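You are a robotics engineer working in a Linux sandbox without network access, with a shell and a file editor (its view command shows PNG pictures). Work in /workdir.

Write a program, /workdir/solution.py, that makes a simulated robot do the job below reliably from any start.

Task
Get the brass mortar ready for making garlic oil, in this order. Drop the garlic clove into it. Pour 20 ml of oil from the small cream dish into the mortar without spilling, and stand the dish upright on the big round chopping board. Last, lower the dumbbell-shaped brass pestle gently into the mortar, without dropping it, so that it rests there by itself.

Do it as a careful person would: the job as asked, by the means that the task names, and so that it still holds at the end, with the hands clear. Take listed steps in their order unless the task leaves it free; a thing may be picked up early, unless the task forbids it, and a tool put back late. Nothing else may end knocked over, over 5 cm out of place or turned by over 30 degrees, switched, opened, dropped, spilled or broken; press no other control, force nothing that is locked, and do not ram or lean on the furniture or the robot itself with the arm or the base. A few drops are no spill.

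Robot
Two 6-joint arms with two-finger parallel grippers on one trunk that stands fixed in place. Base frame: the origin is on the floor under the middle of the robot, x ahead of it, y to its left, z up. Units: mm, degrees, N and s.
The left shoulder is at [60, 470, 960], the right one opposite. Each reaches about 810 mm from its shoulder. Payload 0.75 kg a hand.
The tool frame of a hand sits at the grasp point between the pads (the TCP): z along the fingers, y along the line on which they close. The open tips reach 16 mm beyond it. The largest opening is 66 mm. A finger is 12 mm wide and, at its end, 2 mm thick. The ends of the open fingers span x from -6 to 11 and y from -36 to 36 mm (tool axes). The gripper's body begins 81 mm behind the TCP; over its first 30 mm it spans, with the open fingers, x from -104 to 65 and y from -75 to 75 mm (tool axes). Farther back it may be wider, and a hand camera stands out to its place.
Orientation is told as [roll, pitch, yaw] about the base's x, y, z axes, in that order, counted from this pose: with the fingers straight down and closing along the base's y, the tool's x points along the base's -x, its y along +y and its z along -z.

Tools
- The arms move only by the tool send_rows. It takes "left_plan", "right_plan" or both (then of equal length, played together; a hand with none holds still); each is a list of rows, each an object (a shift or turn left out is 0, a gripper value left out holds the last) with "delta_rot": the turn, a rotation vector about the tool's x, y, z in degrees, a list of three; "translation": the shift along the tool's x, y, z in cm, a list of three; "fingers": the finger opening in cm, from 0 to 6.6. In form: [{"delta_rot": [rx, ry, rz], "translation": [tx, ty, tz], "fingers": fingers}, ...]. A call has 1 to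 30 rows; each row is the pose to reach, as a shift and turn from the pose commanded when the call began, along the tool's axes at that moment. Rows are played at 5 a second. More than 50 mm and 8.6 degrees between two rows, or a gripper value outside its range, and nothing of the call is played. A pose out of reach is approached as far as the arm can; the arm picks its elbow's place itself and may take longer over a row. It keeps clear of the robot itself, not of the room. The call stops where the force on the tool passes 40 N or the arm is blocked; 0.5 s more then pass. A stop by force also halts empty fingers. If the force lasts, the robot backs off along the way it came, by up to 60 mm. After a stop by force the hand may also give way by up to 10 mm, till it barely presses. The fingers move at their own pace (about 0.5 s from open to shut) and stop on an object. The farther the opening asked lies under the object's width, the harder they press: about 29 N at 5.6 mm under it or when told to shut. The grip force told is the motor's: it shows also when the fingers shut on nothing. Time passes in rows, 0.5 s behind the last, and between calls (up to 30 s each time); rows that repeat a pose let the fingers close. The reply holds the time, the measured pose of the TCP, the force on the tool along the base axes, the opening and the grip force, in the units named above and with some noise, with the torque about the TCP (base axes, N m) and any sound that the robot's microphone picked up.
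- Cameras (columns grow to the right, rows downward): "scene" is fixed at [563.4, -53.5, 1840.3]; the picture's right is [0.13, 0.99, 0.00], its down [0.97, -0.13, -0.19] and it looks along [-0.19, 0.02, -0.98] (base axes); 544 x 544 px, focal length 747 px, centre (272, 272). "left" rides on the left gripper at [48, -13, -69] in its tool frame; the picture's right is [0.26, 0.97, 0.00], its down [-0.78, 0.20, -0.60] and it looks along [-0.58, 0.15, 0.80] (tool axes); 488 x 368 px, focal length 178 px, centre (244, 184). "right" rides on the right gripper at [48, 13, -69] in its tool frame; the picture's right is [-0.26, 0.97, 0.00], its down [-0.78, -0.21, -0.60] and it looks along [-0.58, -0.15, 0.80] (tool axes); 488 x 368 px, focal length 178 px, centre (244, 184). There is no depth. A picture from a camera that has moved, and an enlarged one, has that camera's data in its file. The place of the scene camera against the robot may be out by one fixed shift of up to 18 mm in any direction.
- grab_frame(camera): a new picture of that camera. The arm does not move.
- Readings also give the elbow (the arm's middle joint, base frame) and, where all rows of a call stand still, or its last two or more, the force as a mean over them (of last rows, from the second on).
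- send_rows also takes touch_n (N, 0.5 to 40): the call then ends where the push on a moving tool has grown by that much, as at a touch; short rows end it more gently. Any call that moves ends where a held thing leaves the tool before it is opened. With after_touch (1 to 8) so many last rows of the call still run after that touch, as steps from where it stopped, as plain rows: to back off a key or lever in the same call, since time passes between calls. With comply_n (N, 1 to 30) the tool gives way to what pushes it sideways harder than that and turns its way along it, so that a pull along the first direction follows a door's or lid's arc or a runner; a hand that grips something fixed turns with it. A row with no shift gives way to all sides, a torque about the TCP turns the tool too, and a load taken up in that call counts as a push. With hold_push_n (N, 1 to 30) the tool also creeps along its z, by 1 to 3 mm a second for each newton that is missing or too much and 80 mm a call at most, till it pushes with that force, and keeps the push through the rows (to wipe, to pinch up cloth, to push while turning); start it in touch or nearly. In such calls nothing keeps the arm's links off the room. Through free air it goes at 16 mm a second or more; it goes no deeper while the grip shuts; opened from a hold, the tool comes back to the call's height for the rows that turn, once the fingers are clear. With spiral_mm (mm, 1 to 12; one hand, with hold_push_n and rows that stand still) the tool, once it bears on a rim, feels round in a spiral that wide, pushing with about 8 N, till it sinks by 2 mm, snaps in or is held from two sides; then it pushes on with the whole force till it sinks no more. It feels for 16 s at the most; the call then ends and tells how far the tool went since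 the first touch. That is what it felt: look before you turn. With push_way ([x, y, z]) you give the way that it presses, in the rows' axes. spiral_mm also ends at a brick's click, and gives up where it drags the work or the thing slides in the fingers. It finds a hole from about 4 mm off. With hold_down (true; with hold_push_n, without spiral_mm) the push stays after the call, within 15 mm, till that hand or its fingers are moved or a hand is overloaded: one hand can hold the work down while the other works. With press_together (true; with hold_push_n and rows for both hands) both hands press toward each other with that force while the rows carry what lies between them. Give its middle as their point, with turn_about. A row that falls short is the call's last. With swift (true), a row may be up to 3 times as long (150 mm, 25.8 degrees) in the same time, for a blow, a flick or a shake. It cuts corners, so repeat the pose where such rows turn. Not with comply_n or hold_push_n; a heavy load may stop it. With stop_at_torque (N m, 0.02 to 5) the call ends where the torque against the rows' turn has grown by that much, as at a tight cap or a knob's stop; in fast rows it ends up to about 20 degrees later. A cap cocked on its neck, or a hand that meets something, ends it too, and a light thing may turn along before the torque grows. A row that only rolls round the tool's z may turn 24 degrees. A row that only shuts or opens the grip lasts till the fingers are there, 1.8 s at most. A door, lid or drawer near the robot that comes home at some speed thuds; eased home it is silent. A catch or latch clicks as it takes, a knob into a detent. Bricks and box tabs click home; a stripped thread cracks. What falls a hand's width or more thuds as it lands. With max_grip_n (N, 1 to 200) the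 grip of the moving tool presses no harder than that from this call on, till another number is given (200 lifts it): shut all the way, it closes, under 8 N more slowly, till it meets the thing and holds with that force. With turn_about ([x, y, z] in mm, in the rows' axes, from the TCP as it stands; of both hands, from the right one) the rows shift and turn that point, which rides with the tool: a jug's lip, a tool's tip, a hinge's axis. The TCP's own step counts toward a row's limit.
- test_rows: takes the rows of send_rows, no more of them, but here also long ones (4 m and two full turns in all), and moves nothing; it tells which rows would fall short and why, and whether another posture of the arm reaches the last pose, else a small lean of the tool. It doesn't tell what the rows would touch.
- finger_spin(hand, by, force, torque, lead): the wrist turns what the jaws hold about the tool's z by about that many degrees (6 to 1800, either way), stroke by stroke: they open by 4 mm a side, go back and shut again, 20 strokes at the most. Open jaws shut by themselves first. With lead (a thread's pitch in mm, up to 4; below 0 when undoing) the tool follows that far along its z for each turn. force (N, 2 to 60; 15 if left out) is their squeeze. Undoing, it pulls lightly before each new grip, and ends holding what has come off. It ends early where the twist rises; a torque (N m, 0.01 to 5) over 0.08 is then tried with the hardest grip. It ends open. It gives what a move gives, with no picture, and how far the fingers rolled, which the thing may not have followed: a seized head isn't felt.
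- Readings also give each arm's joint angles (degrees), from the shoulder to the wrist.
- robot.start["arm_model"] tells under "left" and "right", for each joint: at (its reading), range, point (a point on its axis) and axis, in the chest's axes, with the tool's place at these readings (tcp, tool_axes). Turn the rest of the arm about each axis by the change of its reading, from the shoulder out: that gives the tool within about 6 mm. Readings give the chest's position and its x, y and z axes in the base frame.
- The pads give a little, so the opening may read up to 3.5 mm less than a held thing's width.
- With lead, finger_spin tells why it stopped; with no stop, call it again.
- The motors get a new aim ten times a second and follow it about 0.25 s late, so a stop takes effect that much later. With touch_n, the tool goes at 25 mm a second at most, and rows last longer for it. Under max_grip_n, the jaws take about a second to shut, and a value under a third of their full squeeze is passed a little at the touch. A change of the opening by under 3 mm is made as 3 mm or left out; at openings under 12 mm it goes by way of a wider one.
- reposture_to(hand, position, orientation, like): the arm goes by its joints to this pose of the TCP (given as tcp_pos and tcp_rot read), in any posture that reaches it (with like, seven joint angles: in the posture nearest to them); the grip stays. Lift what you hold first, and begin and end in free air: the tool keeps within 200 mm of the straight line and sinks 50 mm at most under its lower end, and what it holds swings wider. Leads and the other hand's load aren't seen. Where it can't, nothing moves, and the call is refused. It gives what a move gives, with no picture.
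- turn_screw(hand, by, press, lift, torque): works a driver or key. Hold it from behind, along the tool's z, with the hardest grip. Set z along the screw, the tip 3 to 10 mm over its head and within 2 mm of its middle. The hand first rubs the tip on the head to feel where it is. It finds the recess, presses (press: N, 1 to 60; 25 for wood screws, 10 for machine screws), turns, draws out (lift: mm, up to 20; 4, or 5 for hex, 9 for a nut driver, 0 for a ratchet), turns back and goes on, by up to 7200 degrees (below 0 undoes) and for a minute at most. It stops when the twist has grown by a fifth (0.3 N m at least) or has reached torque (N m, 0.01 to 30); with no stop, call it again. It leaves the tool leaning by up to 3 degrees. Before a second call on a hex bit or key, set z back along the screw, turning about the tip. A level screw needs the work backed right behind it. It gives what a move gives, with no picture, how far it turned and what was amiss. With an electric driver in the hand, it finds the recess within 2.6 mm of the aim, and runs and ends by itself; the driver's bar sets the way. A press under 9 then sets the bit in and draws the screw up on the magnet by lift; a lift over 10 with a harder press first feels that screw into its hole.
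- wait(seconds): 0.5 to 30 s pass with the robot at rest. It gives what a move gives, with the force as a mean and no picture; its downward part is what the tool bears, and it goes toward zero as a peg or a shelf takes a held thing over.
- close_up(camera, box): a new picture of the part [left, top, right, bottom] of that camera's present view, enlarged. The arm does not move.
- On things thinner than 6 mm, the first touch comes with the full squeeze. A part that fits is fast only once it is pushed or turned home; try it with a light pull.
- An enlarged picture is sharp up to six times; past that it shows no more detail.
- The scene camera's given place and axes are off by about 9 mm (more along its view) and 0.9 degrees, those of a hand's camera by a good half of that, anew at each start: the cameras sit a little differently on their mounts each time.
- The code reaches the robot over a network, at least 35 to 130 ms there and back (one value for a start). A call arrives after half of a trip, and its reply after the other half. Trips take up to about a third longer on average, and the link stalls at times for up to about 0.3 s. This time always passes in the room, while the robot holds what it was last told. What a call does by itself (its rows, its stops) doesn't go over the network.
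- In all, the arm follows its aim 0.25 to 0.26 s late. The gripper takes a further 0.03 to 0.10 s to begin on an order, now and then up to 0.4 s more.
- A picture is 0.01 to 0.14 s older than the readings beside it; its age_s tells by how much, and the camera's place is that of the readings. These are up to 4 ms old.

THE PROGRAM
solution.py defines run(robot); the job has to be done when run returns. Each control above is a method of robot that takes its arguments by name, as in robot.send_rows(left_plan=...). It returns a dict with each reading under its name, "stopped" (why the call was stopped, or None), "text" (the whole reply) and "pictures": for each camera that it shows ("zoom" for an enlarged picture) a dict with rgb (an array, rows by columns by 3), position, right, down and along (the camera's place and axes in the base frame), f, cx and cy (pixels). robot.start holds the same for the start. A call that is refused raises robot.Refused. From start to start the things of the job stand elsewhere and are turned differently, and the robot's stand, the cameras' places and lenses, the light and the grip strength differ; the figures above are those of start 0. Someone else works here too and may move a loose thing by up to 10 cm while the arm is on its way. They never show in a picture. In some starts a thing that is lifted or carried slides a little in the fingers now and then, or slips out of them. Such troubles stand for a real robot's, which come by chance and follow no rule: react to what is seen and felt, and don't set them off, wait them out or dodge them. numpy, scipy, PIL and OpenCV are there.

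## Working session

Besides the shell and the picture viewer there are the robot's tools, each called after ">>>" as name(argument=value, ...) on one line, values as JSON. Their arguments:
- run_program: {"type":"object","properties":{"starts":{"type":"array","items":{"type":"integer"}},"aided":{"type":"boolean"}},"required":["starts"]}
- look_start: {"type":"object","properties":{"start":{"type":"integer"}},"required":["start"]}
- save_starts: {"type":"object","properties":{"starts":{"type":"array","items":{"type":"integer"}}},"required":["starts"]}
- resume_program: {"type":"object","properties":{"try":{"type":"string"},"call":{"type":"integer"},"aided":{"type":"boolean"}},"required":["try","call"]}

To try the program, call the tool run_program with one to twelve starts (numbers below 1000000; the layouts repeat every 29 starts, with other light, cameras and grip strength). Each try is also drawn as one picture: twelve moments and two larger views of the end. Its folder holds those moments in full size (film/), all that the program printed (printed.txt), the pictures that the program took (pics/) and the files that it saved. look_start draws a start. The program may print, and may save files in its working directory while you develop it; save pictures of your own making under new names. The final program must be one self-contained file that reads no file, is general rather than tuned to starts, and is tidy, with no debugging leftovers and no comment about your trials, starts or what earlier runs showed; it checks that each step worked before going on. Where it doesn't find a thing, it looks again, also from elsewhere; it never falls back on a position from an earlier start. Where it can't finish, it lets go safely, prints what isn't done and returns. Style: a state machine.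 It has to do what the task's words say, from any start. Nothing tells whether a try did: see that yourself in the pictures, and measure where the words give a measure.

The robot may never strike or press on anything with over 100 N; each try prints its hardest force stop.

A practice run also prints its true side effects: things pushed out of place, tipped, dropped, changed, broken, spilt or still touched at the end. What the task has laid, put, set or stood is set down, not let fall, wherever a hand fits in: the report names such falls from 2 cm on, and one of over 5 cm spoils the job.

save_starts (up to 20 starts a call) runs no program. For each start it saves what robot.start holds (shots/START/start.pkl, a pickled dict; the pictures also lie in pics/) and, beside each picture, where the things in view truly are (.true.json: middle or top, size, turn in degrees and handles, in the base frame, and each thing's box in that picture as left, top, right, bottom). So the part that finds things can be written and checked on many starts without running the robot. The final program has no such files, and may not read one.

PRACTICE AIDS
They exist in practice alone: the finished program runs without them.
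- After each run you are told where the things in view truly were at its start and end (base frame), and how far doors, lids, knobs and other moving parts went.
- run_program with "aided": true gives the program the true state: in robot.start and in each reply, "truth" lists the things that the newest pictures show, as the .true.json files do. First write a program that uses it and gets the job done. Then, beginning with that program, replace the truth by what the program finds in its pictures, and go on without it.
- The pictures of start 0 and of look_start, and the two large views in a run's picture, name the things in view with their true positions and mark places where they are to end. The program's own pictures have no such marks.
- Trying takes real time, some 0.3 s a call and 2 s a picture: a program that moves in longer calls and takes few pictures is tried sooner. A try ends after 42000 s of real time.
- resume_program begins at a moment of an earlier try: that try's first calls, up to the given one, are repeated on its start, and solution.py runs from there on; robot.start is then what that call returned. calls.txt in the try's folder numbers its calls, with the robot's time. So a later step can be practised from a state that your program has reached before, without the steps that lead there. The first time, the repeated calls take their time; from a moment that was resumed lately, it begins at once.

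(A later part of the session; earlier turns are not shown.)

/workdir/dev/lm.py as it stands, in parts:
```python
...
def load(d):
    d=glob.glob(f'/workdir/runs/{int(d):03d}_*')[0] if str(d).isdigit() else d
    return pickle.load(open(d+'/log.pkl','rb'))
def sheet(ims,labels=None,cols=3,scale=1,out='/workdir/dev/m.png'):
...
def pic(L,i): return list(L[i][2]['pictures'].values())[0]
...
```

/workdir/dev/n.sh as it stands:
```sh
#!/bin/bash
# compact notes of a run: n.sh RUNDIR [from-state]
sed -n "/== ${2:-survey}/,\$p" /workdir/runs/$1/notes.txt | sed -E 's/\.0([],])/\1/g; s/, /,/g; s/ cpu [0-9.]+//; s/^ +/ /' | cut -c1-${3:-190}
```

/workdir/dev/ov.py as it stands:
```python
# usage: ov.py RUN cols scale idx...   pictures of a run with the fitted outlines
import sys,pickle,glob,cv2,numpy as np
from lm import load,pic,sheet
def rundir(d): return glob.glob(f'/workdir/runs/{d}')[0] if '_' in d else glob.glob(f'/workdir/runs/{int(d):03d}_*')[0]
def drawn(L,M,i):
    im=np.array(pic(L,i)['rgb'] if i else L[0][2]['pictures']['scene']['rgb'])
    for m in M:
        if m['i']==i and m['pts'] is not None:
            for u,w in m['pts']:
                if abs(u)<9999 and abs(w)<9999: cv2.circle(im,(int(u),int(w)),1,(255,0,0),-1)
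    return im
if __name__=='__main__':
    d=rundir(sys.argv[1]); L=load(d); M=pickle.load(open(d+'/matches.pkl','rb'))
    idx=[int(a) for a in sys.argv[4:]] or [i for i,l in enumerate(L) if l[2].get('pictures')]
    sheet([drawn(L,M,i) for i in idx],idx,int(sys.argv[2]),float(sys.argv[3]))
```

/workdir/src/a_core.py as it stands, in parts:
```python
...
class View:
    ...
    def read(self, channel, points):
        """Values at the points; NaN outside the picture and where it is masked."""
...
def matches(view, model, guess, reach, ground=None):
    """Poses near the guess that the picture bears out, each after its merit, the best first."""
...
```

```bash
cd /workdir; ./dev/n.sh 015_start2 set_pestle 170 | head -50; grep -h POURED runs/015_start*/notes.txt
```

```text
== set_pestle
 ? #157 mortar reach 12 merit [0.93] [539.7,-45.6,869.8] moved [0,-0.1,2.6] tilt 0.45
 ? #158 mortar reach 15 merit [0.95] [539.7,-45.5,869.9] moved [-0,0.1,2.7] tilt 0.37
 ? #158 clove reach 33 merit [0.67] [543.5,-17,894.5] moved [3.9,28.4,0.1] tilt 0.59
 #159 r n22 d [-146.9,-10.4,-142.4] -> [641.9,-197.7,1129.8] [-2.2,-56.9,17.4] F [10.2,6.3,-7] op 21.4 31.5 q [29,25,59,-18,41,20]  t 209.7
 #160 r n7 d [-29.5,-1.5,-29.4] -> [632.9,-200.4,1170.2] [-0.2,-60.6,15.9] F [2.9,1.7,-13.2] op 21.4 31.2 q [29,22,58,-17,41,19]  t 211.8
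 ? #161 pestle reach 9 merit [0.85] [646.2,-191.6,1059.1] moved [-3.2,0.4,0.6] tilt 5.07
 #162 r n21 d [109.5,157.9,-17.8] -> [523.6,-69.2,1098.2] [-7.6,-62.3,36.9] F [11.6,12.7,0] op 21.4 31.1 q [46,17,81,-38,26,39]  t 216.9
 ? #163 pestle reach 9 merit [0.93] [537.6,-61.9,986.4] moved [-4,-1.4,-1.4] tilt 5.29
 ? #164 mortar reach 12 merit [0.5] [539.6,-45.6,870.4] moved [-0.2,-0,3.1] tilt 0.48
 #165 r n5 d [23.4,3.3,17] -> [522.6,-66,1090.5] [-5.4,-63.3,35.6] F [0.8,1.5,3.7] op 21.4 31.5 q [46,17,82,-40,23,42]  t 218.9
 #166 r n4 d [17.3,-0.9,12.6] -> [525,-65.1,1065.8] [-5.4,-60.4,35.7] F [-10.9,-11.8,-6.4] op 21.4 31.2 q [46,19,83,-37,23,40]  t 220.4
 #167 r n8 d [38.5,1.8,29.1] -> [532.2,-61.8,1021.5] [-6.9,-58.7,36.4] F [2.3,2.5,2.8] op 21.4 31.2 q [46,23,84,-45,21,48]  t 222.6
 #168 r n18 d [0,0,0] -> [532.4,-62.1,1018.8] [-6.7,-58.7,36.3] F [1.1,2.6,2.3] op 21.4 32.0 q [45,23,84,-46,20,49]  t 226.9
 #169 r n9 d [0,0,0] -> [532.4,-62,1017.2] [-6.9,-58.8,36.4] F [1.6,3,2.3] op 21.4 31.8 q [45,23,85,-46,20,49]  t 229.3
 #170 r n9 d [0,0,0] -> [532.6,-62.1,1015.6] [-6.9,-58.7,36.4] F [1.6,2,3.4] op 21.4 31.5 q [45,23,85,-47,20,50]  t 231.8
 #171 r n9 d [0,0,0] -> [532.5,-62.3,1013.8] [-6.7,-58.7,36.3] F [0.9,1.9,2.9] op 21.4 31.3 q [45,23,85,-47,20,50]  t 234.2
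 #172 r n9 d [0,0,0] -> [532.5,-62.7,1011.7] [-6.9,-58.7,36.4] F [0.2,1.5,2.3] op 21.4 31.7 q [45,24,85,-48,20,51]  t 236.7
!! the pestle has not come to rest on anything
== set_pestle
 ? #173 mortar reach 12 merit [0.45] [539.8,-45.6,869.8] moved [0,0.1,2.6] tilt 0.37
 ? #174 mortar reach 15 merit [0.47] [539.8,-45.5,869.6] moved [-0,0,2.4] tilt 0.29
 ? #174 clove reach 33 merit [0.67] [543.5,-16.8,894.2] moved [3.8,28.6,0.1] tilt 0.47
 #175 r n11 d [-78.8,-8.4,-57.6] -> [529,-66,1072.5] [-5.7,-59.6,35.8] F [3.5,0.9,-13.2] op 21.4 31.2 q [45,19,80,-34,25,36]  t 240.0
 #176 r n6 d [-29.7,-3.1,-21.9] -> [526.8,-70.6,1107.1] [-5.9,-63,35.4] F [4.5,3.6,-10.1] op 21.4 31.1 q [45,17,80,-35,26,37]  t 241.9
 ? #177 pestle reach 9 merit [0.88] [539.9,-61.8,996.2] moved [-1.1,-0.6,0.7] tilt 5.28
 #178 r n3 d [20.8,5.3,11.1] -> [526,-68.3,1102.7] [-5,-64.6,34.8] F [11.5,12.4,0.8] op 21.4 31.1 q [46,17,82,-40,23,42]  t 243.4
 ? #179 pestle reach 9 merit [0.88] [537.9,-58.2,989] moved [-4.4,-2.1,8.7] tilt 6.66
 ? #180 mortar reach 12 merit [0.53] [539.6,-45.5,870.6] moved [-0.2,0.1,3.4] tilt 0.42
 #181 r n5 d [26.1,2.1,17.6] -> [525.7,-66.8,1090.2] [-4.7,-63.8,34.8] F [-3.6,-3.6,-0.6] op 21.4 31.4 q [46,17,82,-40,22,43]  t 245.6
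 #182 r n3 d [14.9,0.2,12.1] -> [529.3,-66.1,1070.5] [-5.8,-62,35.1] F [-1.5,-3,1.1] op 21.4 31.7 q [46,19,82,-42,23,44]  t 246.8
 #183 r n8 d [41.6,4.2,29.2] -> [535,-59.5,1022.1] [-6.4,-59.2,35.8] F [1.8,1.6,2.4] op 21.4 31.2 q [46,24,83,-46,21,49]  t 249.1
 #184 r n18 d [0,0,0] -> [534.7,-59.6,1018.8] [-6.5,-59.2,35.9] F [2,1.9,2.2] op 21.4 31.1 q [46,24,84,-47,20,50]  t 253.3
 #185 r n9 d [0,0,0] -> [534.6,-59.6,1017] [-6.4,-59.2,35.8] F [0.5,2,3.3] op 21.4 31.6 q [46,24,84,-47,20,51]  t 255.8
 #186 r n9 d [0,0,0] -> [534.7,-59.7,1012.4] [-6.4,-59.3,35.8] F [0.6,2.5,3.4] op 21.4 31.8 q [46,24,84,-49,20,52]  t 258.2
 #187 r n9 d [0,0,0] -> [534.6,-59.7,1008.8] [-6.7,-59.1,36.1] F [-2.2,-1.3,1.6] op 21.4 31.1 q [46,24,85,-50,19,53]  t 260.6
 #188 r n9 d [0,0,0] -> [534.7,-59.9,1002.9] [-6.5,-59.3,35.8] F [1.5,2.7,2.4] op 21.4 31.1 q [46,25,86,-53,19,56]  t 263.1
!! the pestle has not come to rest on anything
== set_pestle
 ? #189 mortar reach 12 merit [0.57] [539.7,-45.7,869.7] moved [-0.1,-0.1,2.4] tilt 0.41
 ? #190 mortar reach 15 merit [0.56] [539.8,-45.7,869.2] moved [0.1,-0,2] tilt 0.35
 ? #190 clove reach 33 merit [0.65] [543.7,-17.1,893.8] moved [3.9,28.5,0.1] tilt 0.55
 #191 r n12 d [-88.7,-8.5,-63.4] -> [531,-62.5,1074.3] [-6.1,-60.2,35.6] F [1.2,1.4,-14] op 21.4 31.3 q [46,20,79,-36,26,38]  t 266.7
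 #192 r n6 d [-30,-3.8,-22.9] -> [527.7,-66.7,1113] [-5.1,-64.4,34.8] F [7.6,7.4,-7.2] op 21.4 31.8 q [46,17,79,-37,25,39]  t 268.5
 ? #193 pestle reach 9 merit [0.91] [541,-56.1,1002.6] moved [1.6,0.8,3.4] tilt 6.34
 #194 r n4 d [27.6,2.1,11.5] -> [526.5,-68.5,1101.1] [-5,-64.7,34.4] F [11.2,12,0.3] op 21.4 31.6 q [46,17,82,-41,23,44]  t 270.2
 ? #195 pestle reach 9 merit [0.86] [539.2,-58.4,989.6] moved [-2,-1.7,10.8] tilt 6.11
 ? #196 mortar reach 12 merit [0.5] [539.5,-45.4,870.6] moved [-0.2,0.3,3.4] tilt 0.36
 #197 r n5 d [27.8,3.5,15.6] -> [524.8,-68.6,1086.8] [-6.1,-64.3,35.7] F [1.2,2.2,2.8] op 21.4 31.7 q [46,17,84,-45,22,47]  t 272.4
 #198 r n3 d [14.2,2.3,11] -> [526.5,-64.6,1066.1] [-6.2,-62.6,35.4] F [-7.5,-10,-3.2] op 21.4 31.5 q [46,19,84,-46,22,49]  t 273.6
POURED 0.0 left 46.06 tilt None bias 0.0
POURED 15.76 left 29.47 tilt 26.53 bias 0.0
POURED 20.14 left 24.85 tilt 28.0 bias -0.43
POURED 0.0 left 54.39 tilt None bias 0.0
POURED 8.3 left 45.65 tilt 22.99 bias 0.0
POURED 16.12 left 37.42 tilt 26.4 bias 2.14
POURED 19.2 left 34.18 tilt 27.36 bias 2.61
POURED 0.0 left 47.27 tilt None bias 0.0
POURED 15.92 left 30.51 tilt 25.94 bias 0.0
POURED 19.53 left 26.71 tilt None bias -0.57
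POURED 0.0 left 53.87 tilt None bias 0.0
POURED 6.94 left 46.56 tilt 23.31 bias 0.0
POURED 15.77 left 37.27 tilt 26.72 bias 2.78
POURED 17.66 left 35.28 tilt 27.74 bias 2.87
POURED 22.31 left 30.38 tilt 28.96 bias 3.14
```

View /workdir/runs/015_start2/film.png

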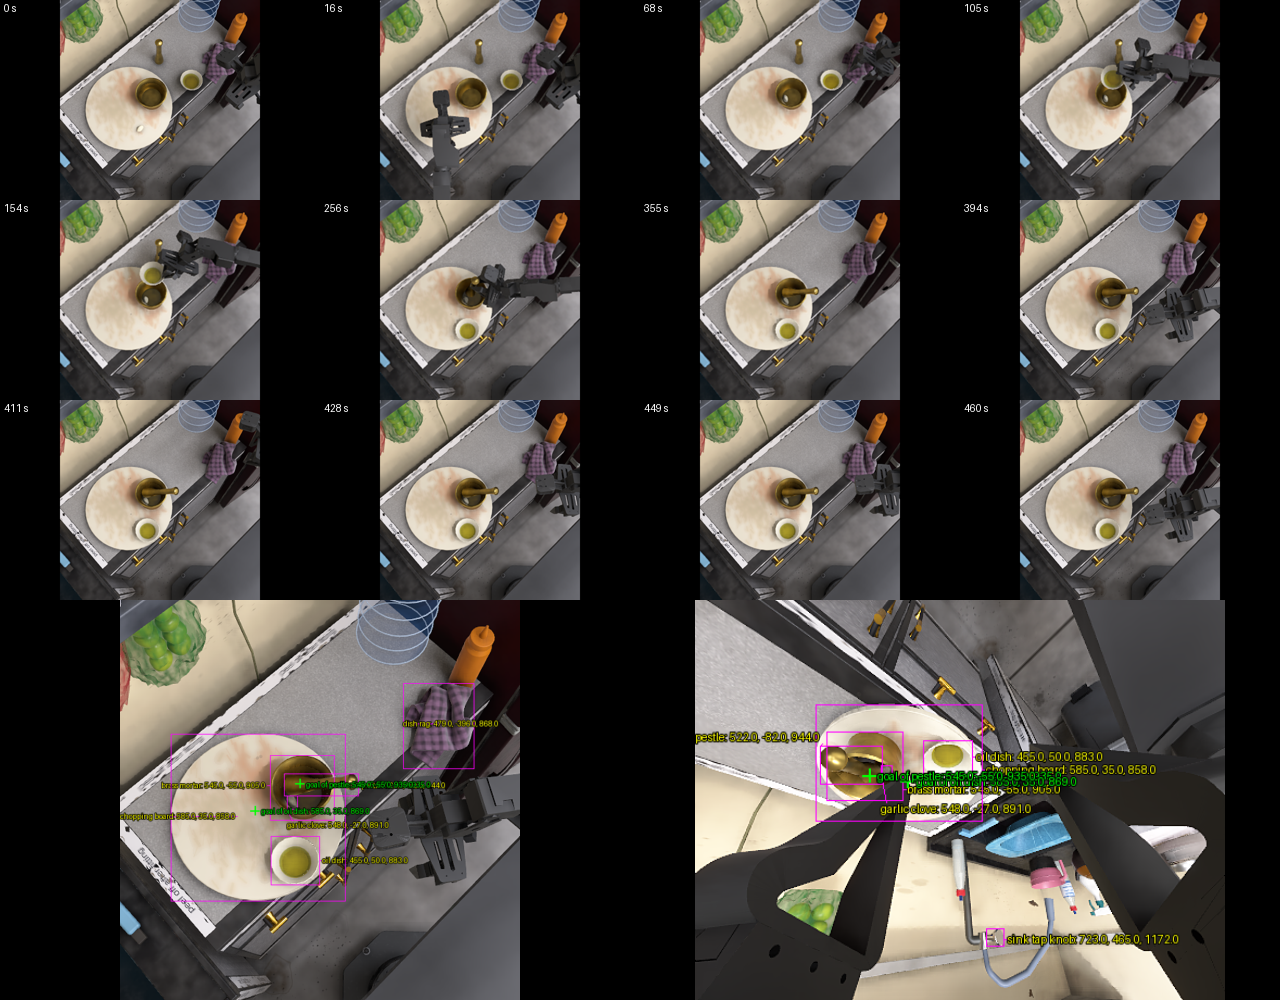

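```bash
cd /workdir; for r in 0 3; do echo; echo START $r;  ./dev/n.sh 015_start$r set_pestle 150 | grep -v '^ ?.*\(mortar\|clove\)' | head -22; done; echo START 2; ./dev/n.sh 015_start2 set_pestle 150 | awk '/!!/{n++} n>=4' | grep -v '^ ?.*\(mortar\|clove\)'| head -24
```

```text
START 0
== set_pestle
 #129 r n15 d [-90.3,0.3,-104] -> [602.6,-217.6,1065.1] [2.7,-48.7,12.5] F [1.8,0.5,-13] op 21.3 29.0 q [28,19,77,-15,37,22]  t 161.2
 #130 r n6 d [-23.9,1.2,-26] -> [597.6,-218.5,1099.2] [4.3,-52.1,11.4] F [4.1,1.9,-10.5] op 21.3 27.6 q [28,16,77,-15,37,22]  t 162.9
 ? #131 pestle reach 9 merit [0.84] [604.8,-213.5,985.9] moved [-5,0.2,11.9] tilt 5.04
 #132 r n19 d [44.8,164.7,-28.2] -> [503,-74.2,1109.9] [2.8,-55.6,29] F [-10.4,-10.7,-11] op 21.3 28.2 q [45,14,78,-19,34,25]  t 167.4
 ? #133 pestle reach 9 merit [0.89] [515.8,-67.3,998] moved [0.6,0.4,0.9] tilt 5.99
 #135 r n7 d [32.3,-0.3,26.1] -> [504.2,-69.5,1078.4] [4.7,-54.5,28] F [1.7,1.9,4.1] op 21.3 27.6 q [45,16,81,-19,30,26]  t 169.6
 #136 r n2 d [8,-3,5.5] -> [505.7,-71,1069.5] [3.9,-54,28.5] F [0.6,2.4,2.8] op 21.3 28.3 q [45,16,82,-19,30,27]  t 170.5
 #137 r n8 d [39.6,-1.6,34.8] -> [510,-67.9,1016.8] [3.1,-50.7,29.3] F [2.2,2.7,3.5] op 21.3 27.9 q [45,21,84,-20,26,28]  t 172.7
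 #138 r n18 d [0,0,0] -> [510,-68.6,1008.5] [3.1,-50.7,29.3] F [1.7,1.8,3.5] op 21.3 28.3 q [45,21,85,-21,25,29]  t 176.8
 #139 r n9 d [0,0,0] -> [509.9,-68.9,1003.3] [3.1,-50.6,29.2] F [1.6,1.5,3.2] op 21.3 28.2 q [45,21,86,-22,24,30]  t 179.2
 #140 r n9 d [0,0,0] -> [509.9,-68.8,1000] [3,-50.8,29.3] F [0.8,1.5,3.2] op 21.3 28.3 q [45,21,86,-23,24,31]  t 181.5
 #141 r n9 d [0,0,0] -> [510.9,-68.2,997.3] [2.9,-51.2,29.5] F [2.1,2.9,4.4] op 21.3 27.7 q [45,22,87,-24,23,32]  t 183.9
 #142 r n9 d [0,0,0] -> [511.1,-68.1,997.3] [2.8,-51.3,29.6] F [-1.4,-0.7,1.3] op 21.3 27.9 q [45,22,87,-24,22,32]  t 186.2
 ? #143 pestle reach 9 merit [0.42] [513.9,-67.6,880.4] moved [-2.6,-2.3,-4.2] tilt 1.57
pestle foot [2.33,0.14,2.4] spot [13,0,16] clove [-19.84,-8.09,24.54] tilt 1.67
 #144 r n2 d [0,0,0] -> [511.2,-68.7,997.1] [2.6,-51.2,29.7] F [-0.8,-4.2,-1] op 66.0 0.0 q [45,22,87,-24,23,32]  t 188.2
 #145 r n17 d [56.3,-21.6,-119] -> [416.1,-152.8,1018.9] [3.2,-51.8,29.3] F [10.9,10,-2.1] op 66.0 0.0 q [46,-2,116,-33,18,42]  t 192.1
== check_pestle
 ? #147 pestle reach 21 merit [0.96] [527.4,-62.1,883.5] moved [26,3.2,1.2] tilt 1.61
 #148 r n10 d [33.9,-100.5,-228.8] -> [296.1,-350.6,1127.5] [2.9,-15.5,26] F [1.3,1.8,-7] op 66.0 0.1 q [24,-27,104,3,87,-2]  t 195.1

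START 3
== set_pestle
 #156 r n14 d [-98.2,-5.7,-78.3] -> [653.4,-149,1047.1] [-3,-55.4,11.1] F [2.8,2,-12.6] op 21.3 32.1 q [35,36,55,-34,42,41]  t 215.3
 #157 r n7 d [-34.6,-5.4,-29.1] -> [648.1,-153,1092.9] [0.3,-59.1,8.5] F [1.4,1.3,-13.8] op 21.3 32.3 q [35,32,55,-34,42,41]  t 217.3
 ? #158 pestle reach 9 merit [0.85] [651.5,-146.7,974.7] moved [-6.2,0.5,8.3] tilt 3.22
 #159 r n21 d [38.8,170.8,-74.8] -> [533.9,-2.8,1130.2] [-0.5,-64.3,25] F [-16.2,-22.4,-12.6] op 21.3 31.9 q [52,30,55,-39,41,44]  t 222.3
 ? #160 pestle reach 9 merit [0.94] [545.1,7.6,1013.8] moved [-2.8,-0.7,12.7] tilt 7.07
 #162 r n9 d [49.2,4.3,33.5] -> [540.7,5.4,1078.4] [-1.5,-62.1,26.1] F [1,3.3,2.7] op 21.3 32.7 q [52,33,58,-42,37,48]  t 225.0
 #163 r n9 d [50,2,31.3] -> [544,7.9,1020.3] [-3.4,-58.4,27.9] F [2.3,3.3,3.7] op 21.3 32.5 q [51,37,61,-43,35,51]  t 227.4
 #164 r n18 d [0,0,0] -> [544.5,7.6,1003.1] [-3.3,-58.5,27.7] F [2,3.5,3.3] op 21.3 32.3 q [51,37,63,-46,33,54]  t 231.6
 #165 r n9 d [0,0,0] -> [544.5,7.3,999.6] [-3.4,-58.6,27.9] F [-1,-1,1.8] op 21.3 32.5 q [51,38,64,-47,32,55]  t 233.9
 #166 r n9 d [0,0,0] -> [544.7,7.6,999.5] [-3.6,-58.8,28.2] F [1.4,2.4,2.5] op 21.3 32.2 q [51,38,64,-48,32,56]  t 236.3
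 ? #167 pestle reach 9 merit [0.51] [544.9,7.9,880.4] moved [-2.2,-2.5,-1.7] tilt 1.09
pestle foot [-1,-2.99,0.25] spot [2.26,12.8,16] clove [1.21,-20.34,24.54] tilt 1.09
 #168 r n2 d [0,0,0] -> [544.5,7.5,999.2] [-3.3,-58.7,27.8] F [-1.5,-2,-2.2] op 66.0 0.0 q [51,38,64,-47,32,55]  t 238.7
 #169 r n17 d [39,-44.8,-119.5] -> [455.6,-83.6,1018.3] [-4,-58.9,28.5] F [11.3,14.3,-1.3] op 66.0 0.1 q [53,12,101,-67,27,78]  t 242.7
== check_pestle
 ? #171 pestle reach 21 merit [0.55] [561.1,16.9,886.4] moved [17.5,18.8,6.3] tilt 0.96
 #172 r n13 d [39.8,-177.3,-270.4] -> [296.6,-350.2,1126.8] [-0.1,-16.9,27.2] F [0.8,2.4,-8.2] op 66.0 0.1 q [27,-28,105,0,86,0]  t 246.3
START 2
!! the pestle has not come to rest on anything
== set_pestle
 #223 r n13 d [-93.7,-8.4,-62.5] -> [529,-63.7,1072.4] [-6.9,-61.2,36] F [2,1.7,-14.7] op 21.4 31.2 q [46,20,81,-40,25,42]  t 320.6
 #224 r n6 d [-32.2,-2.8,-22.6] -> [524.4,-68.3,1112.3] [-6.3,-65.3,35.8] F [4.8,5.1,-10] op 21.4 32.0 q [46,16,81,-41,24,43]  t 322.5
 ? #225 pestle reach 9 merit [0.89] [538.9,-57.1,1001.6] moved [-0.3,0.1,12.3] tilt 6.79
 #226 r n4 d [25.4,1.7,13.6] -> [525.2,-68.6,1109.9] [-5.9,-66,35.1] F [-0.2,1.6,-3.7] op 21.4 31.5 q [46,16,82,-44,23,46]  t 324.2
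 ? #227 pestle reach 9 merit [0.92] [539.6,-56.8,998.3] moved [-2.3,-1.4,10.8] tilt 7.92
 #229 r n7 d [34.6,2.6,20.7] -> [527.6,-66,1079.6] [-6.4,-63.1,35.5] F [-1.8,0.1,0.4] op 21.4 31.1 q [46,18,83,-44,23,46]  t 326.7
 #230 r n2 d [8.1,0.3,5.7] -> [529.1,-65.9,1070.7] [-7.3,-62.3,36] F [0.8,-0.4,1.3] op 21.4 31.5 q [46,19,83,-44,23,47]  t 327.8
 #231 r n8 d [43.8,4.7,29.1] -> [533.4,-60.6,1017.2] [-7.5,-59.5,36.4] F [-3.7,-2.7,0.2] op 21.4 31.8 q [46,24,85,-50,20,53]  t 330.1
 #232 r n18 d [0,0,0] -> [533.6,-61.7,1009.5] [-7.5,-59.2,36] F [0.7,2,3.5] op 21.4 31.4 q [46,24,85,-52,20,56]  t 334.4
 #233 r n9 d [0,0,0] -> [533.5,-61.9,1007.4] [-7.5,-59.2,36] F [1.1,2.1,3.2] op 21.4 30.8 q [46,24,86,-53,20,56]  t 336.8
 #234 r n9 d [0,0,0] -> [534,-61.9,1002.5] [-7.5,-59.2,36.1] F [0.5,2.4,2.5] op 21.4 31.4 q [46,24,86,-55,19,58]  t 339.3
 #235 r n9 d [0,0,0] -> [533.9,-60.7,998.9] [-7.4,-59.5,36.4] F [-0.1,2.7,4] op 21.4 31.0 q [46,25,86,-56,19,60]  t 341.7
 #236 r n9 d [0,0,0] -> [534,-60.6,998.9] [-7.5,-59.5,36.5] F [0,0.9,4.4] op 21.4 31.1 q [46,25,86,-57,18,60]  t 344.2
 ? #237 pestle reach 9 merit [0.55] [540.3,-56.9,887.7] moved [1.5,0.5,1.8] tilt 0.58
pestle foot [2.71,1.79,4.46] spot [-2.26,-12.8,16] clove [3.85,28.66,24.62] tilt 0.58
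 #238 r n2 d [0,0,0] -> [533.6,-60.5,1000.1] [-7.2,-59.5,36.3] F [-4.2,-3.4,2.1] op 66.1 0.0 q [46,25,86,-56,18,60]  t 345.9
 #239 r n17 d [39.9,-25.9,-124.6] -> [438.3,-145.3,1018.7] [-7,-60.1,35.9] F [12.4,11.3,-1.4] op 66.1 0.1 q [47,1,117,-80,17,85]  t 350.0
== check_pestle
 ? #241 pestle reach 21 merit [0.05] [552.1,-53.4,887.6] moved [12.2,-7.9,4.4] tilt 13.4
 #242 r n11 d [18.2,-113.4,-243.1] -> [297.3,-350.7,1130.1] [-2,-18.7,27.9] F [1.3,1,-9.8] op 66.1 0.1 q [28,-28,106,-2,84,1]  t 354.8
!! the pestle is not in the mortar
== pick_pestle
```

```bash
cd /workdir; for r in 0 1 2 3; do echo START $r;  ./dev/n.sh 015_start$r set_dish 120 | sed '/== pick_pestle/,$d' | tail -n +2 | grep -A20 'n18 d .0,0,0' | cut -c1-120; done; grep -n -B1 -A0 '~' runs/015_start2/notes.txt | cut -c1-140 | tail -32
```

```text
START 0
 #103 r n18 d [0,0,0] -> [408.8,39.2,903.4] [30.7,14.9,-57.3] F [1.5,3.2,4.8] op 3.9 29.1 q [56,36,74,1,37,116]  t 132.4
 #104 r n9 d [0,0,0] -> [409.6,40.5,902.3] [31.1,15,-57.2] F [-3.2,-3,6.1] op 3.9 28.7 q [56,36,74,1,36,116]  t 134.7
 ? #105 dish reach 6 merit [0.77] [447.4,67.2,901] moved [-4.3,6.2,2.3] tilt 0.55
dish rests [0.76,1.78,-3.25] 0.55
 #106 r n2 d [0,0,0] -> [410.1,40.1,902.1] [31.3,14.8,-57.2] F [4.1,5.8,1.5] op 37.8 0.0 q [56,36,74,0,36,117]  t 136.8
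 #107 r n11 d [16.1,30.4,-64.5] -> [404.7,31.7,944.5] [31.3,15.2,-57.5] F [7.5,11.2,-3.4] op 37.8 0.0 q [55,31,74,0,41,1
== check_dish
 ? #108 dish reach 12 merit [0.79] [447.7,67.3,897.7] moved [0.3,0,-3.3] tilt 3.47
START 1
 #115 r n18 d [0,0,0] -> [443.5,73.8,913.3] [36.4,5.3,-37.3] F [6.3,9.3,3.6] op 3.5 22.9 q [54,44,57,6,42,90]  t 175.5
 #116 r n9 d [0,0,0] -> [443.8,74.5,906.1] [37,5.3,-37.2] F [2.7,3.7,6] op 3.2 23.5 q [54,45,58,6,40,89]  t 178.0
 #117 r n9 d [0,0,0] -> [444.8,76,900.9] [37.5,5.4,-37.2] F [4.7,6.2,7] op 3.2 22.6 q [54,45,59,6,39,89]  t 180.4
 #118 r n9 d [0,0,0] -> [444.7,76,900.6] [37.5,5.4,-37.2] F [3,4.4,5.6] op 3.2 23.0 q [54,45,59,6,39,89]  t 182.9
 ? #119 dish reach 6 merit [0.81] [476.6,107.3,903] moved [-5.6,4.6,3.7] tilt 5.22
dish rests [4.24,4.94,2.42] 5.22
 #120 r n2 d [0,0,0] -> [444.3,76.2,900.7] [37.5,5.9,-37.3] F [2.6,4.3,0.4] op 38.3 0.1 q [54,45,59,7,39,89]  t 185.3
 #121 r n11 d [5.8,36.5,-62.3] -> [439.1,68.4,939.5] [37.4,5.3,-36.6] F [13.2,18.7,-3.2] op 38.3 0.1 q [54,41,59,6,43,89
== check_dish
 ? #122 dish reach 12 merit [0.78] [477.8,108.5,899.6] moved [1.2,1.1,-3.4] tilt 1.56
START 2
 #134 r n18 d [0,0,0] -> [419.4,23.3,899.4] [31.7,3.1,-38] F [0.7,3,7.2] op 3.2 32.7 q [53,36,74,3,39,90]  t 176.9
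 #135 r n9 d [0,0,0] -> [419.4,23.2,899.1] [31.7,3.1,-38] F [-1,0.6,6.1] op 3.2 33.3 q [53,36,74,3,38,90]  t 179.3
 ? #136 dish reach 6 merit [0.81] [447.4,48.5,903.6] moved [-5.7,3.5,4.1] tilt 2.97
dish rests [-5.49,-4.71,6.79] 2.97
 #137 r n2 d [0,0,0] -> [418.9,23.5,899.2] [31.7,3.4,-38.1] F [0.1,0.9,0.3] op 38.3 0.0 q [53,36,74,4,39,90]  t 181.8
 #138 r n11 d [2.8,31.4,-65.9] -> [414.5,14.8,941.7] [32.1,3.3,-37.9] F [5.5,11.7,-4.8] op 38.3 0.1 q [53,31,74,3,43,90]
== check_dish
 ? #139 dish reach 12 merit [0.73] [452.8,54.8,896.7] moved [5.4,6.2,-6.9] tilt 2.67
START 3
 #129 r n18 d [0,0,0] -> [430.5,64.7,901.4] [32.2,9.4,-43.7] F [2.3,5.1,5.3] op 4.4 32.9 q [54,43,60,5,44,98]  t 182.9
 #130 r n9 d [0,0,0] -> [431.4,66,897.6] [32.6,9.5,-43.6] F [1.1,1.8,4.7] op 4.4 32.2 q [54,44,60,6,42,98]  t 185.3
 #131 r n9 d [0,0,0] -> [431.6,66.3,897.5] [32.8,9.5,-43.6] F [-1.4,-1.6,5.1] op 4.4 32.9 q [54,44,60,6,42,98]  t 187.7
 ? #132 dish reach 6 merit [0.83] [464.3,99.7,897.2] moved [-5.6,4.9,3.2] tilt 1.75
dish rests [0.52,5.24,0.3] 1.75
 #133 r n2 d [0,0,0] -> [431.4,65.8,897.3] [32.6,9.4,-43.6] F [-4,-6.6,-1.2] op 38.5 0.1 q [54,44,60,6,42,98]  t 189.4
 #134 r n11 d [9.5,31.8,-64.9] -> [426,56.5,935.6] [32.5,9.1,-43.4] F [-1.8,-2.3,-9.3] op 38.5 0.0 q [54,39,61,5,47,98] 
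== check_dish
 ? #135 dish reach 12 merit [0.69] [464.2,99.9,895.2] moved [-0.2,0.2,-2] tilt 1.35
83: ~ #76 oil 48.12 dish tilt 1.57 oil tilt 1.99 off 0.46
84- ? #78 dish reach 6 merit [0.8] [570.3, -82.9, 1022.3] moved [-0.5, -0.8, 1.0] tilt 2.0 cpu 0.03
85: ~ #78 oil 46.57 dish tilt 2.0 oil tilt 1.8 off 0.2
86- ? #80 dish reach 6 merit [0.82] [570.1, -83.7, 1022.2] moved [-0.3, -0.5, 0.3] tilt 2.03 cpu 0.03
87: ~ #80 oil 47.6 dish tilt 2.03 oil tilt 1.88 off 0.61
88- ? #82 dish reach 6 merit [0.86] [570.3, -83.1, 1021.8] moved [4.8, -4.4, -1.9] tilt 1.63 cpu 0.03
89: ~ #82 oil 46.95 dish tilt 1.63 oil tilt 1.8 off 0.46
--
98- ? #92 dish reach 6 merit [0.83] [567.9, -86.7, 1028.8] moved [4.7, -5.2, -0.8] tilt 1.12 cpu 0.03
99: ~ #92 oil 30.75 dish tilt 1.12 oil tilt 0.71 off 1.82
100- ? #94 dish reach 6 merit [0.83] [568.1, -86.6, 1029.7] moved [0.1, 0.2, -0.3] tilt 0.85 cpu 0.03
101: ~ #94 oil 30.28 dish tilt 0.85 oil tilt 0.64 off 0.39
--
111- ? #105 dish reach 6 merit [0.82] [568.1, -85.9, 1024.4] moved [4.8, -5.5, -1.3] tilt 0.92 cpu 0.04
112: ~ #105 oil 25.8 dish tilt 0.92 oil tilt 0.91 off 1.82
113- ? #107 dish reach 6 merit [0.83] [568.4, -86.1, 1024.5] moved [4.7, -5.4, -1.5] tilt 0.84 cpu 0.03
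114: ~ #107 oil 26.55 dish tilt 0.84 oil tilt 0.85 off 0.11
115- ? #109 dish reach 6 merit [0.84] [568.3, -86.5, 1025.3] moved [4.5, -5.7, -1.1] tilt 1.15 cpu 0.03
116: ~ #109 oil 25.55 dish tilt 1.15 oil tilt 0.72 off 0.43
117- ? #111 dish reach 6 merit [0.86] [568.7, -86.2, 1026.0] moved [4.8, -5.0, -1.2] tilt 0.52 cpu 0.03
118: ~ #111 oil 26.81 dish tilt 0.52 oil tilt 0.88 off 0.53
119- ? #113 dish reach 6 merit [0.84] [568.2, -87.0, 1027.7] moved [-1.2, -0.8, 0.9] tilt 1.4 cpu 0.04
120: ~ #113 oil 25.75 dish tilt 1.4 oil tilt 0.83 off 0.72
121- ? #115 dish reach 6 merit [0.87] [568.8, -86.7, 1027.7] moved [-3.3, 6.0, 1.3] tilt 0.75 cpu 0.03
122: ~ #115 oil 27.16 dish tilt 0.75 oil tilt 1.08 off 0.36
123- ? #117 dish reach 6 merit [0.87] [568.5, -87.3, 1029.1] moved [-0.1, -0.6, 0.7] tilt 1.21 cpu 0.02
124: ~ #117 oil 26.19 dish tilt 1.21 oil tilt 0.79 off 0.7
--
133- ? #125 dish reach 6 merit [0.8] [565.1, -85.7, 1020.2] moved [-3.8, 5.5, 2.6] tilt 0.87 cpu 0.03
134: ~ #125 oil 26.75 dish tilt 0.87 oil tilt 1.87 off 2.1
135- ? #127 dish reach 6 merit [0.83] [565.2, -85.5, 1020.7] moved [4.6, -4.9, -1.6] tilt 1.61 cpu 0.03
136: ~ #127 oil 26.67 dish tilt 1.61 oil tilt 1.69 off 0.09
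```

```bash
cd /workdir/dev; cat > tr.py <<'E'
import sys
from lm import load
L=load('/workdir/runs/'+sys.argv[1]); name=sys.argv[2]; a,b=int(sys.argv[3]),int(sys.argv[4])
for i,(n,k,o) in enumerate(L):
    if a<=i<=b:
        for t in o.get('truth') or []:
            if t['name']==name: print(i,n,k.get('camera',''),t['centre'],'tilt',t.get('tilt'),t.get('foot_top_z'),'t',o.get('time'))
E
python3 tr.py 015_start2 pestle 153 243 | tail -32; python3 tr.py 015_start0 pestle 128 150;  python3 tr.py 015_start3 pestle 155 175; python3 ov.py 015_start2 3 1 227 237 241
```

```text
212 close_up scene [538.0, -72.0, 1069.0] tilt 15 [982.0, 1157.0] t None
213 send_rows  [537.0, -72.0, 1058.0] tilt 15 [970.0, 1145.0] t 299.1
214 send_rows  [539.0, -71.0, 1032.0] tilt 12 [945.0, 1119.0] t 300.5
215 send_rows  [543.0, -67.0, 988.0] tilt 10 [901.0, 1074.0] t 302.8
216 send_rows  [544.0, -67.0, 981.0] tilt 11 [894.0, 1067.0] t 307.0
217 send_rows  [544.0, -68.0, 977.0] tilt 10 [890.0, 1063.0] t 309.5
218 send_rows  [544.0, -67.0, 973.0] tilt 11 [886.0, 1059.0] t 311.9
219 send_rows  [543.0, -67.0, 969.0] tilt 10 [882.0, 1055.0] t 314.4
220 send_rows  [544.0, -67.0, 967.0] tilt 10 [881.0, 1054.0] t 316.8
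221 close_up scene [544.0, -67.0, 967.0] tilt 10 [881.0, 1054.0] t None
222 close_up scene [544.0, -67.0, 967.0] tilt 10 [881.0, 1054.0] t None
223 send_rows  [541.0, -68.0, 1040.0] tilt 13 [953.0, 1128.0] t 320.6
224 send_rows  [538.0, -71.0, 1081.0] tilt 17 [993.0, 1168.0] t 322.5
225 grab_frame right [538.0, -71.0, 1081.0] tilt 17 [994.0, 1168.0] t None
226 send_rows  [539.0, -71.0, 1079.0] tilt 18 [991.0, 1166.0] t 324.2
227 grab_frame right [539.0, -71.0, 1079.0] tilt 18 [991.0, 1166.0] t None
228 close_up scene [539.0, -71.0, 1079.0] tilt 18 [991.0, 1166.0] t None
229 send_rows  [540.0, -70.0, 1048.0] tilt 15 [960.0, 1135.0] t 326.7
230 send_rows  [542.0, -70.0, 1039.0] tilt 14 [952.0, 1126.0] t 327.8
231 send_rows  [545.0, -66.0, 985.0] tilt 11 [899.0, 1072.0] t 330.1
232 send_rows  [545.0, -68.0, 977.0] tilt 11 [891.0, 1064.0] t 334.4
233 send_rows  [545.0, -68.0, 975.0] tilt 11 [889.0, 1062.0] t 336.8
234 send_rows  [545.0, -68.0, 970.0] tilt 11 [884.0, 1057.0] t 339.3
235 send_rows  [546.0, -67.0, 967.0] tilt 11 [880.0, 1054.0] t 341.7
236 send_rows  [546.0, -67.0, 967.0] tilt 11 [880.0, 1054.0] t 344.2
237 grab_frame right [546.0, -67.0, 967.0] tilt 11 [880.0, 1054.0] t None
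238 send_rows  [523.0, -83.0, 961.0] tilt 31 [876.0, 1045.0] t 345.9
239 send_rows  [522.0, -82.0, 944.0] tilt 53 [875.0, 1014.0] t 350.0
240 close_up scene [522.0, -82.0, 944.0] tilt 53 [875.0, 1014.0] t None
241 grab_frame right [522.0, -82.0, 944.0] tilt 53 [875.0, 1014.0] t None
242 send_rows  [522.0, -82.0, 944.0] tilt 53 [875.0, 1014.0] t 354.8
243 send_rows  [522.0, -82.0, 944.0] tilt 53 [875.0, 1014.0] t 357.8
128 close_up scene [605.0, -199.0, 934.0] tilt 1 [850.0, 1018.0] t None
129 send_rows  [601.0, -205.0, 1037.0] tilt 4 [951.0, 1123.0] t 161.2
130 send_rows  [597.0, -205.0, 1071.0] tilt 8 [984.0, 1158.0] t 162.9
131 grab_frame right [597.0, -205.0, 1071.0] tilt 8 [984.0, 1158.0] t None
132 send_rows  [500.0, -59.0, 1081.0] tilt 11 [994.0, 1169.0] t 167.4
133 grab_frame right [500.0, -59.0, 1081.0] tilt 11 [994.0, 1169.0] t None
134 close_up scene [501.0, -59.0, 1082.0] tilt 11 [994.0, 1169.0] t None
135 send_rows  [501.0, -53.0, 1049.0] tilt 10 [962.0, 1137.0] t 169.6
136 send_rows  [502.0, -55.0, 1040.0] tilt 9 [953.0, 1128.0] t 170.5
137 send_rows  [504.0, -53.0, 987.0] tilt 6 [901.0, 1073.0] t 172.7
138 send_rows  [504.0, -53.0, 978.0] tilt 6 [892.0, 1065.0] t 176.8
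139 send_rows  [504.0, -53.0, 973.0] tilt 6 [887.0, 1060.0] t 179.2
140 send_rows  [504.0, -53.0, 970.0] tilt 6 [884.0, 1056.0] t 181.5
141 send_rows  [504.0, -52.0, 967.0] tilt 5 [881.0, 1053.0] t 183.9
142 send_rows  [504.0, -52.0, 967.0] tilt 5 [881.0, 1053.0] t 186.2
143 grab_frame right [504.0, -52.0, 967.0] tilt 5 [881.0, 1053.0] t None
144 send_rows  [511.0, -46.0, 967.0] tilt 1 [882.0, 1051.0] t 188.2
145 send_rows  [511.0, -47.0, 966.0] tilt 0 [882.0, 1050.0] t 192.1
146 close_up scene [511.0, -47.0, 966.0] tilt 0 [882.0, 1050.0] t None
147 grab_frame right [511.0, -47.0, 966.0] tilt 0 [882.0, 1050.0] t None
148 send_rows  [511.0, -47.0, 966.0] tilt 0 [882.0, 1050.0] t 195.1
155 close_up scene [655.0, -150.0, 934.0] tilt 0 [850.0, 1018.0] t None
156 send_rows  [653.0, -150.0, 1014.0] tilt 3 [929.0, 1099.0] t 215.3
157 send_rows  [650.0, -153.0, 1060.0] tilt 7 [974.0, 1147.0] t 217.3
158 grab_frame right [650.0, -153.0, 1060.0] tilt 7 [974.0, 1147.0] t None
159 send_rows  [538.0, -1.0, 1098.0] tilt 12 [1011.0, 1186.0] t 222.3
160 grab_frame right [538.0, -1.0, 1098.0] tilt 12 [1011.0, 1186.0] t None
161 close_up scene [538.0, -1.0, 1098.0] tilt 12 [1011.0, 1186.0] t None
162 send_rows  [543.0, 7.0, 1047.0] tilt 10 [960.0, 1134.0] t 225.0
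163 send_rows  [545.0, 8.0, 988.0] tilt 6 [902.0, 1074.0] t 227.4
164 send_rows  [546.0, 7.0, 971.0] tilt 6 [885.0, 1057.0] t 231.6
165 send_rows  [545.0, 7.0, 967.0] tilt 6 [881.0, 1053.0] t 233.9
166 send_rows  [546.0, 8.0, 967.0] tilt 6 [881.0, 1053.0] t 236.3
167 grab_frame right [546.0, 8.0, 967.0] tilt 6 [881.0, 1053.0] t None
168 send_rows  [555.0, 14.0, 967.0] tilt 3 [882.0, 1052.0] t 238.7
169 send_rows  [554.0, 11.0, 966.0] tilt 0 [882.0, 1050.0] t 242.7
170 close_up scene [554.0, 11.0, 966.0] tilt 0 [882.0, 1050.0] t None
171 grab_frame right [554.0, 11.0, 966.0] tilt 0 [882.0, 1050.0] t None
172 send_rows  [554.0, 11.0, 966.0] tilt 0 [882.0, 1050.0] t 246.3
```

View /workdir/dev/m.png

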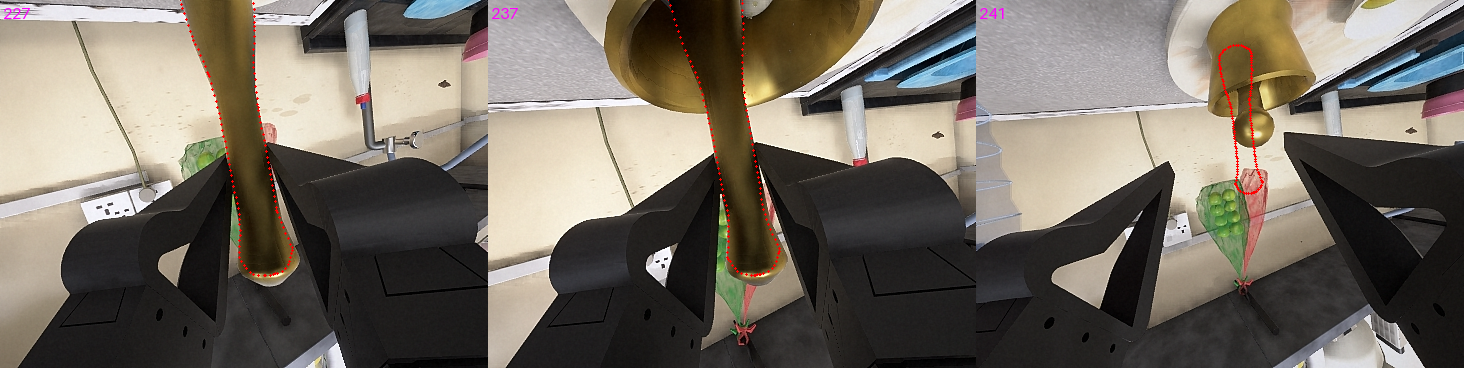

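```bash
cd /workdir/dev; cat lm.py; cat > hp.py <<'E'
import sys,pickle,numpy as np
sys.path.insert(0,'/workdir')
from lm import load,pic,sheet
from ov import rundir
import importlib,cv2
S={}; exec(open('/workdir/src/a_core.py').read(),S); globals().update(S)
ims=[];lab=[]
for r in ('015_start0','015_start1','015_start2','015_start3'):
    d=rundir(r); L=load(d); M=pickle.load(open(d+'/matches.pkl','rb'))
    op=None; first=None; n=0
    for i,(name,k,o) in enumerate(L):
        op=o.get('right_opening',op)
        if name=='grab_frame' and k['camera']=='right' and 15<op<25:
            n+=1
            if n>5 and r!='015_start2' or (r=='015_start2' and n not in (1,2,3,8,12)): continue
            ims.append(np.array(pic(L,i)['rgb'])[:,130:370]); lab.append(f'{r[-1]} #{i}')
sheet(ims,lab,7,0.9)
E
python3 hp.py
```

```text
import sys,pickle,glob
import numpy as np
from PIL import Image, ImageDraw
def load(d):
    d=glob.glob(f'/workdir/runs/{int(d):03d}_*')[0] if str(d).isdigit() else d
    return pickle.load(open(d+'/log.pkl','rb'))
def sheet(ims,labels=None,cols=3,scale=1,out='/workdir/dev/m.png'):
    ims=[Image.fromarray(np.ascontiguousarray(i)).convert('RGB') for i in ims]
    if scale!=1: ims=[i.resize((int(i.width*scale),int(i.height*scale)),Image.LANCZOS) for i in ims]
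    rows=[list(range(k,min(k+cols,len(ims)))) for k in range(0,len(ims),cols)]
    w=max(i.width for i in ims); H=[max(ims[j].height for j in r) for r in rows]
    m=Image.new('RGB',(w*min(cols,len(ims)),sum(H))); y=0
    for r,h in zip(rows,H):
        for c,j in enumerate(r):
            m.paste(ims[j],(c*w,y))
            if labels: ImageDraw.Draw(m).text((c*w+3,y+3),str(labels[j]),fill=(255,0,255),font_size=16)
        y+=h
    m.save(out)
def pic(L,i): return list(L[i][2]['pictures'].values())[0]
if __name__=='__main__':
    L=load(sys.argv[1])
    if len(sys.argv)==2:
        print([(i,l[0][:5],l[1].get('camera','')) for i,l in enumerate(L) if l[2].get('pictures')])
    else:
        idx=[int(a) for a in sys.argv[4:]]
        sheet([pic(L,i)['rgb'] for i in idx],idx,int(sys.argv[2]),float(sys.argv[3]))
```

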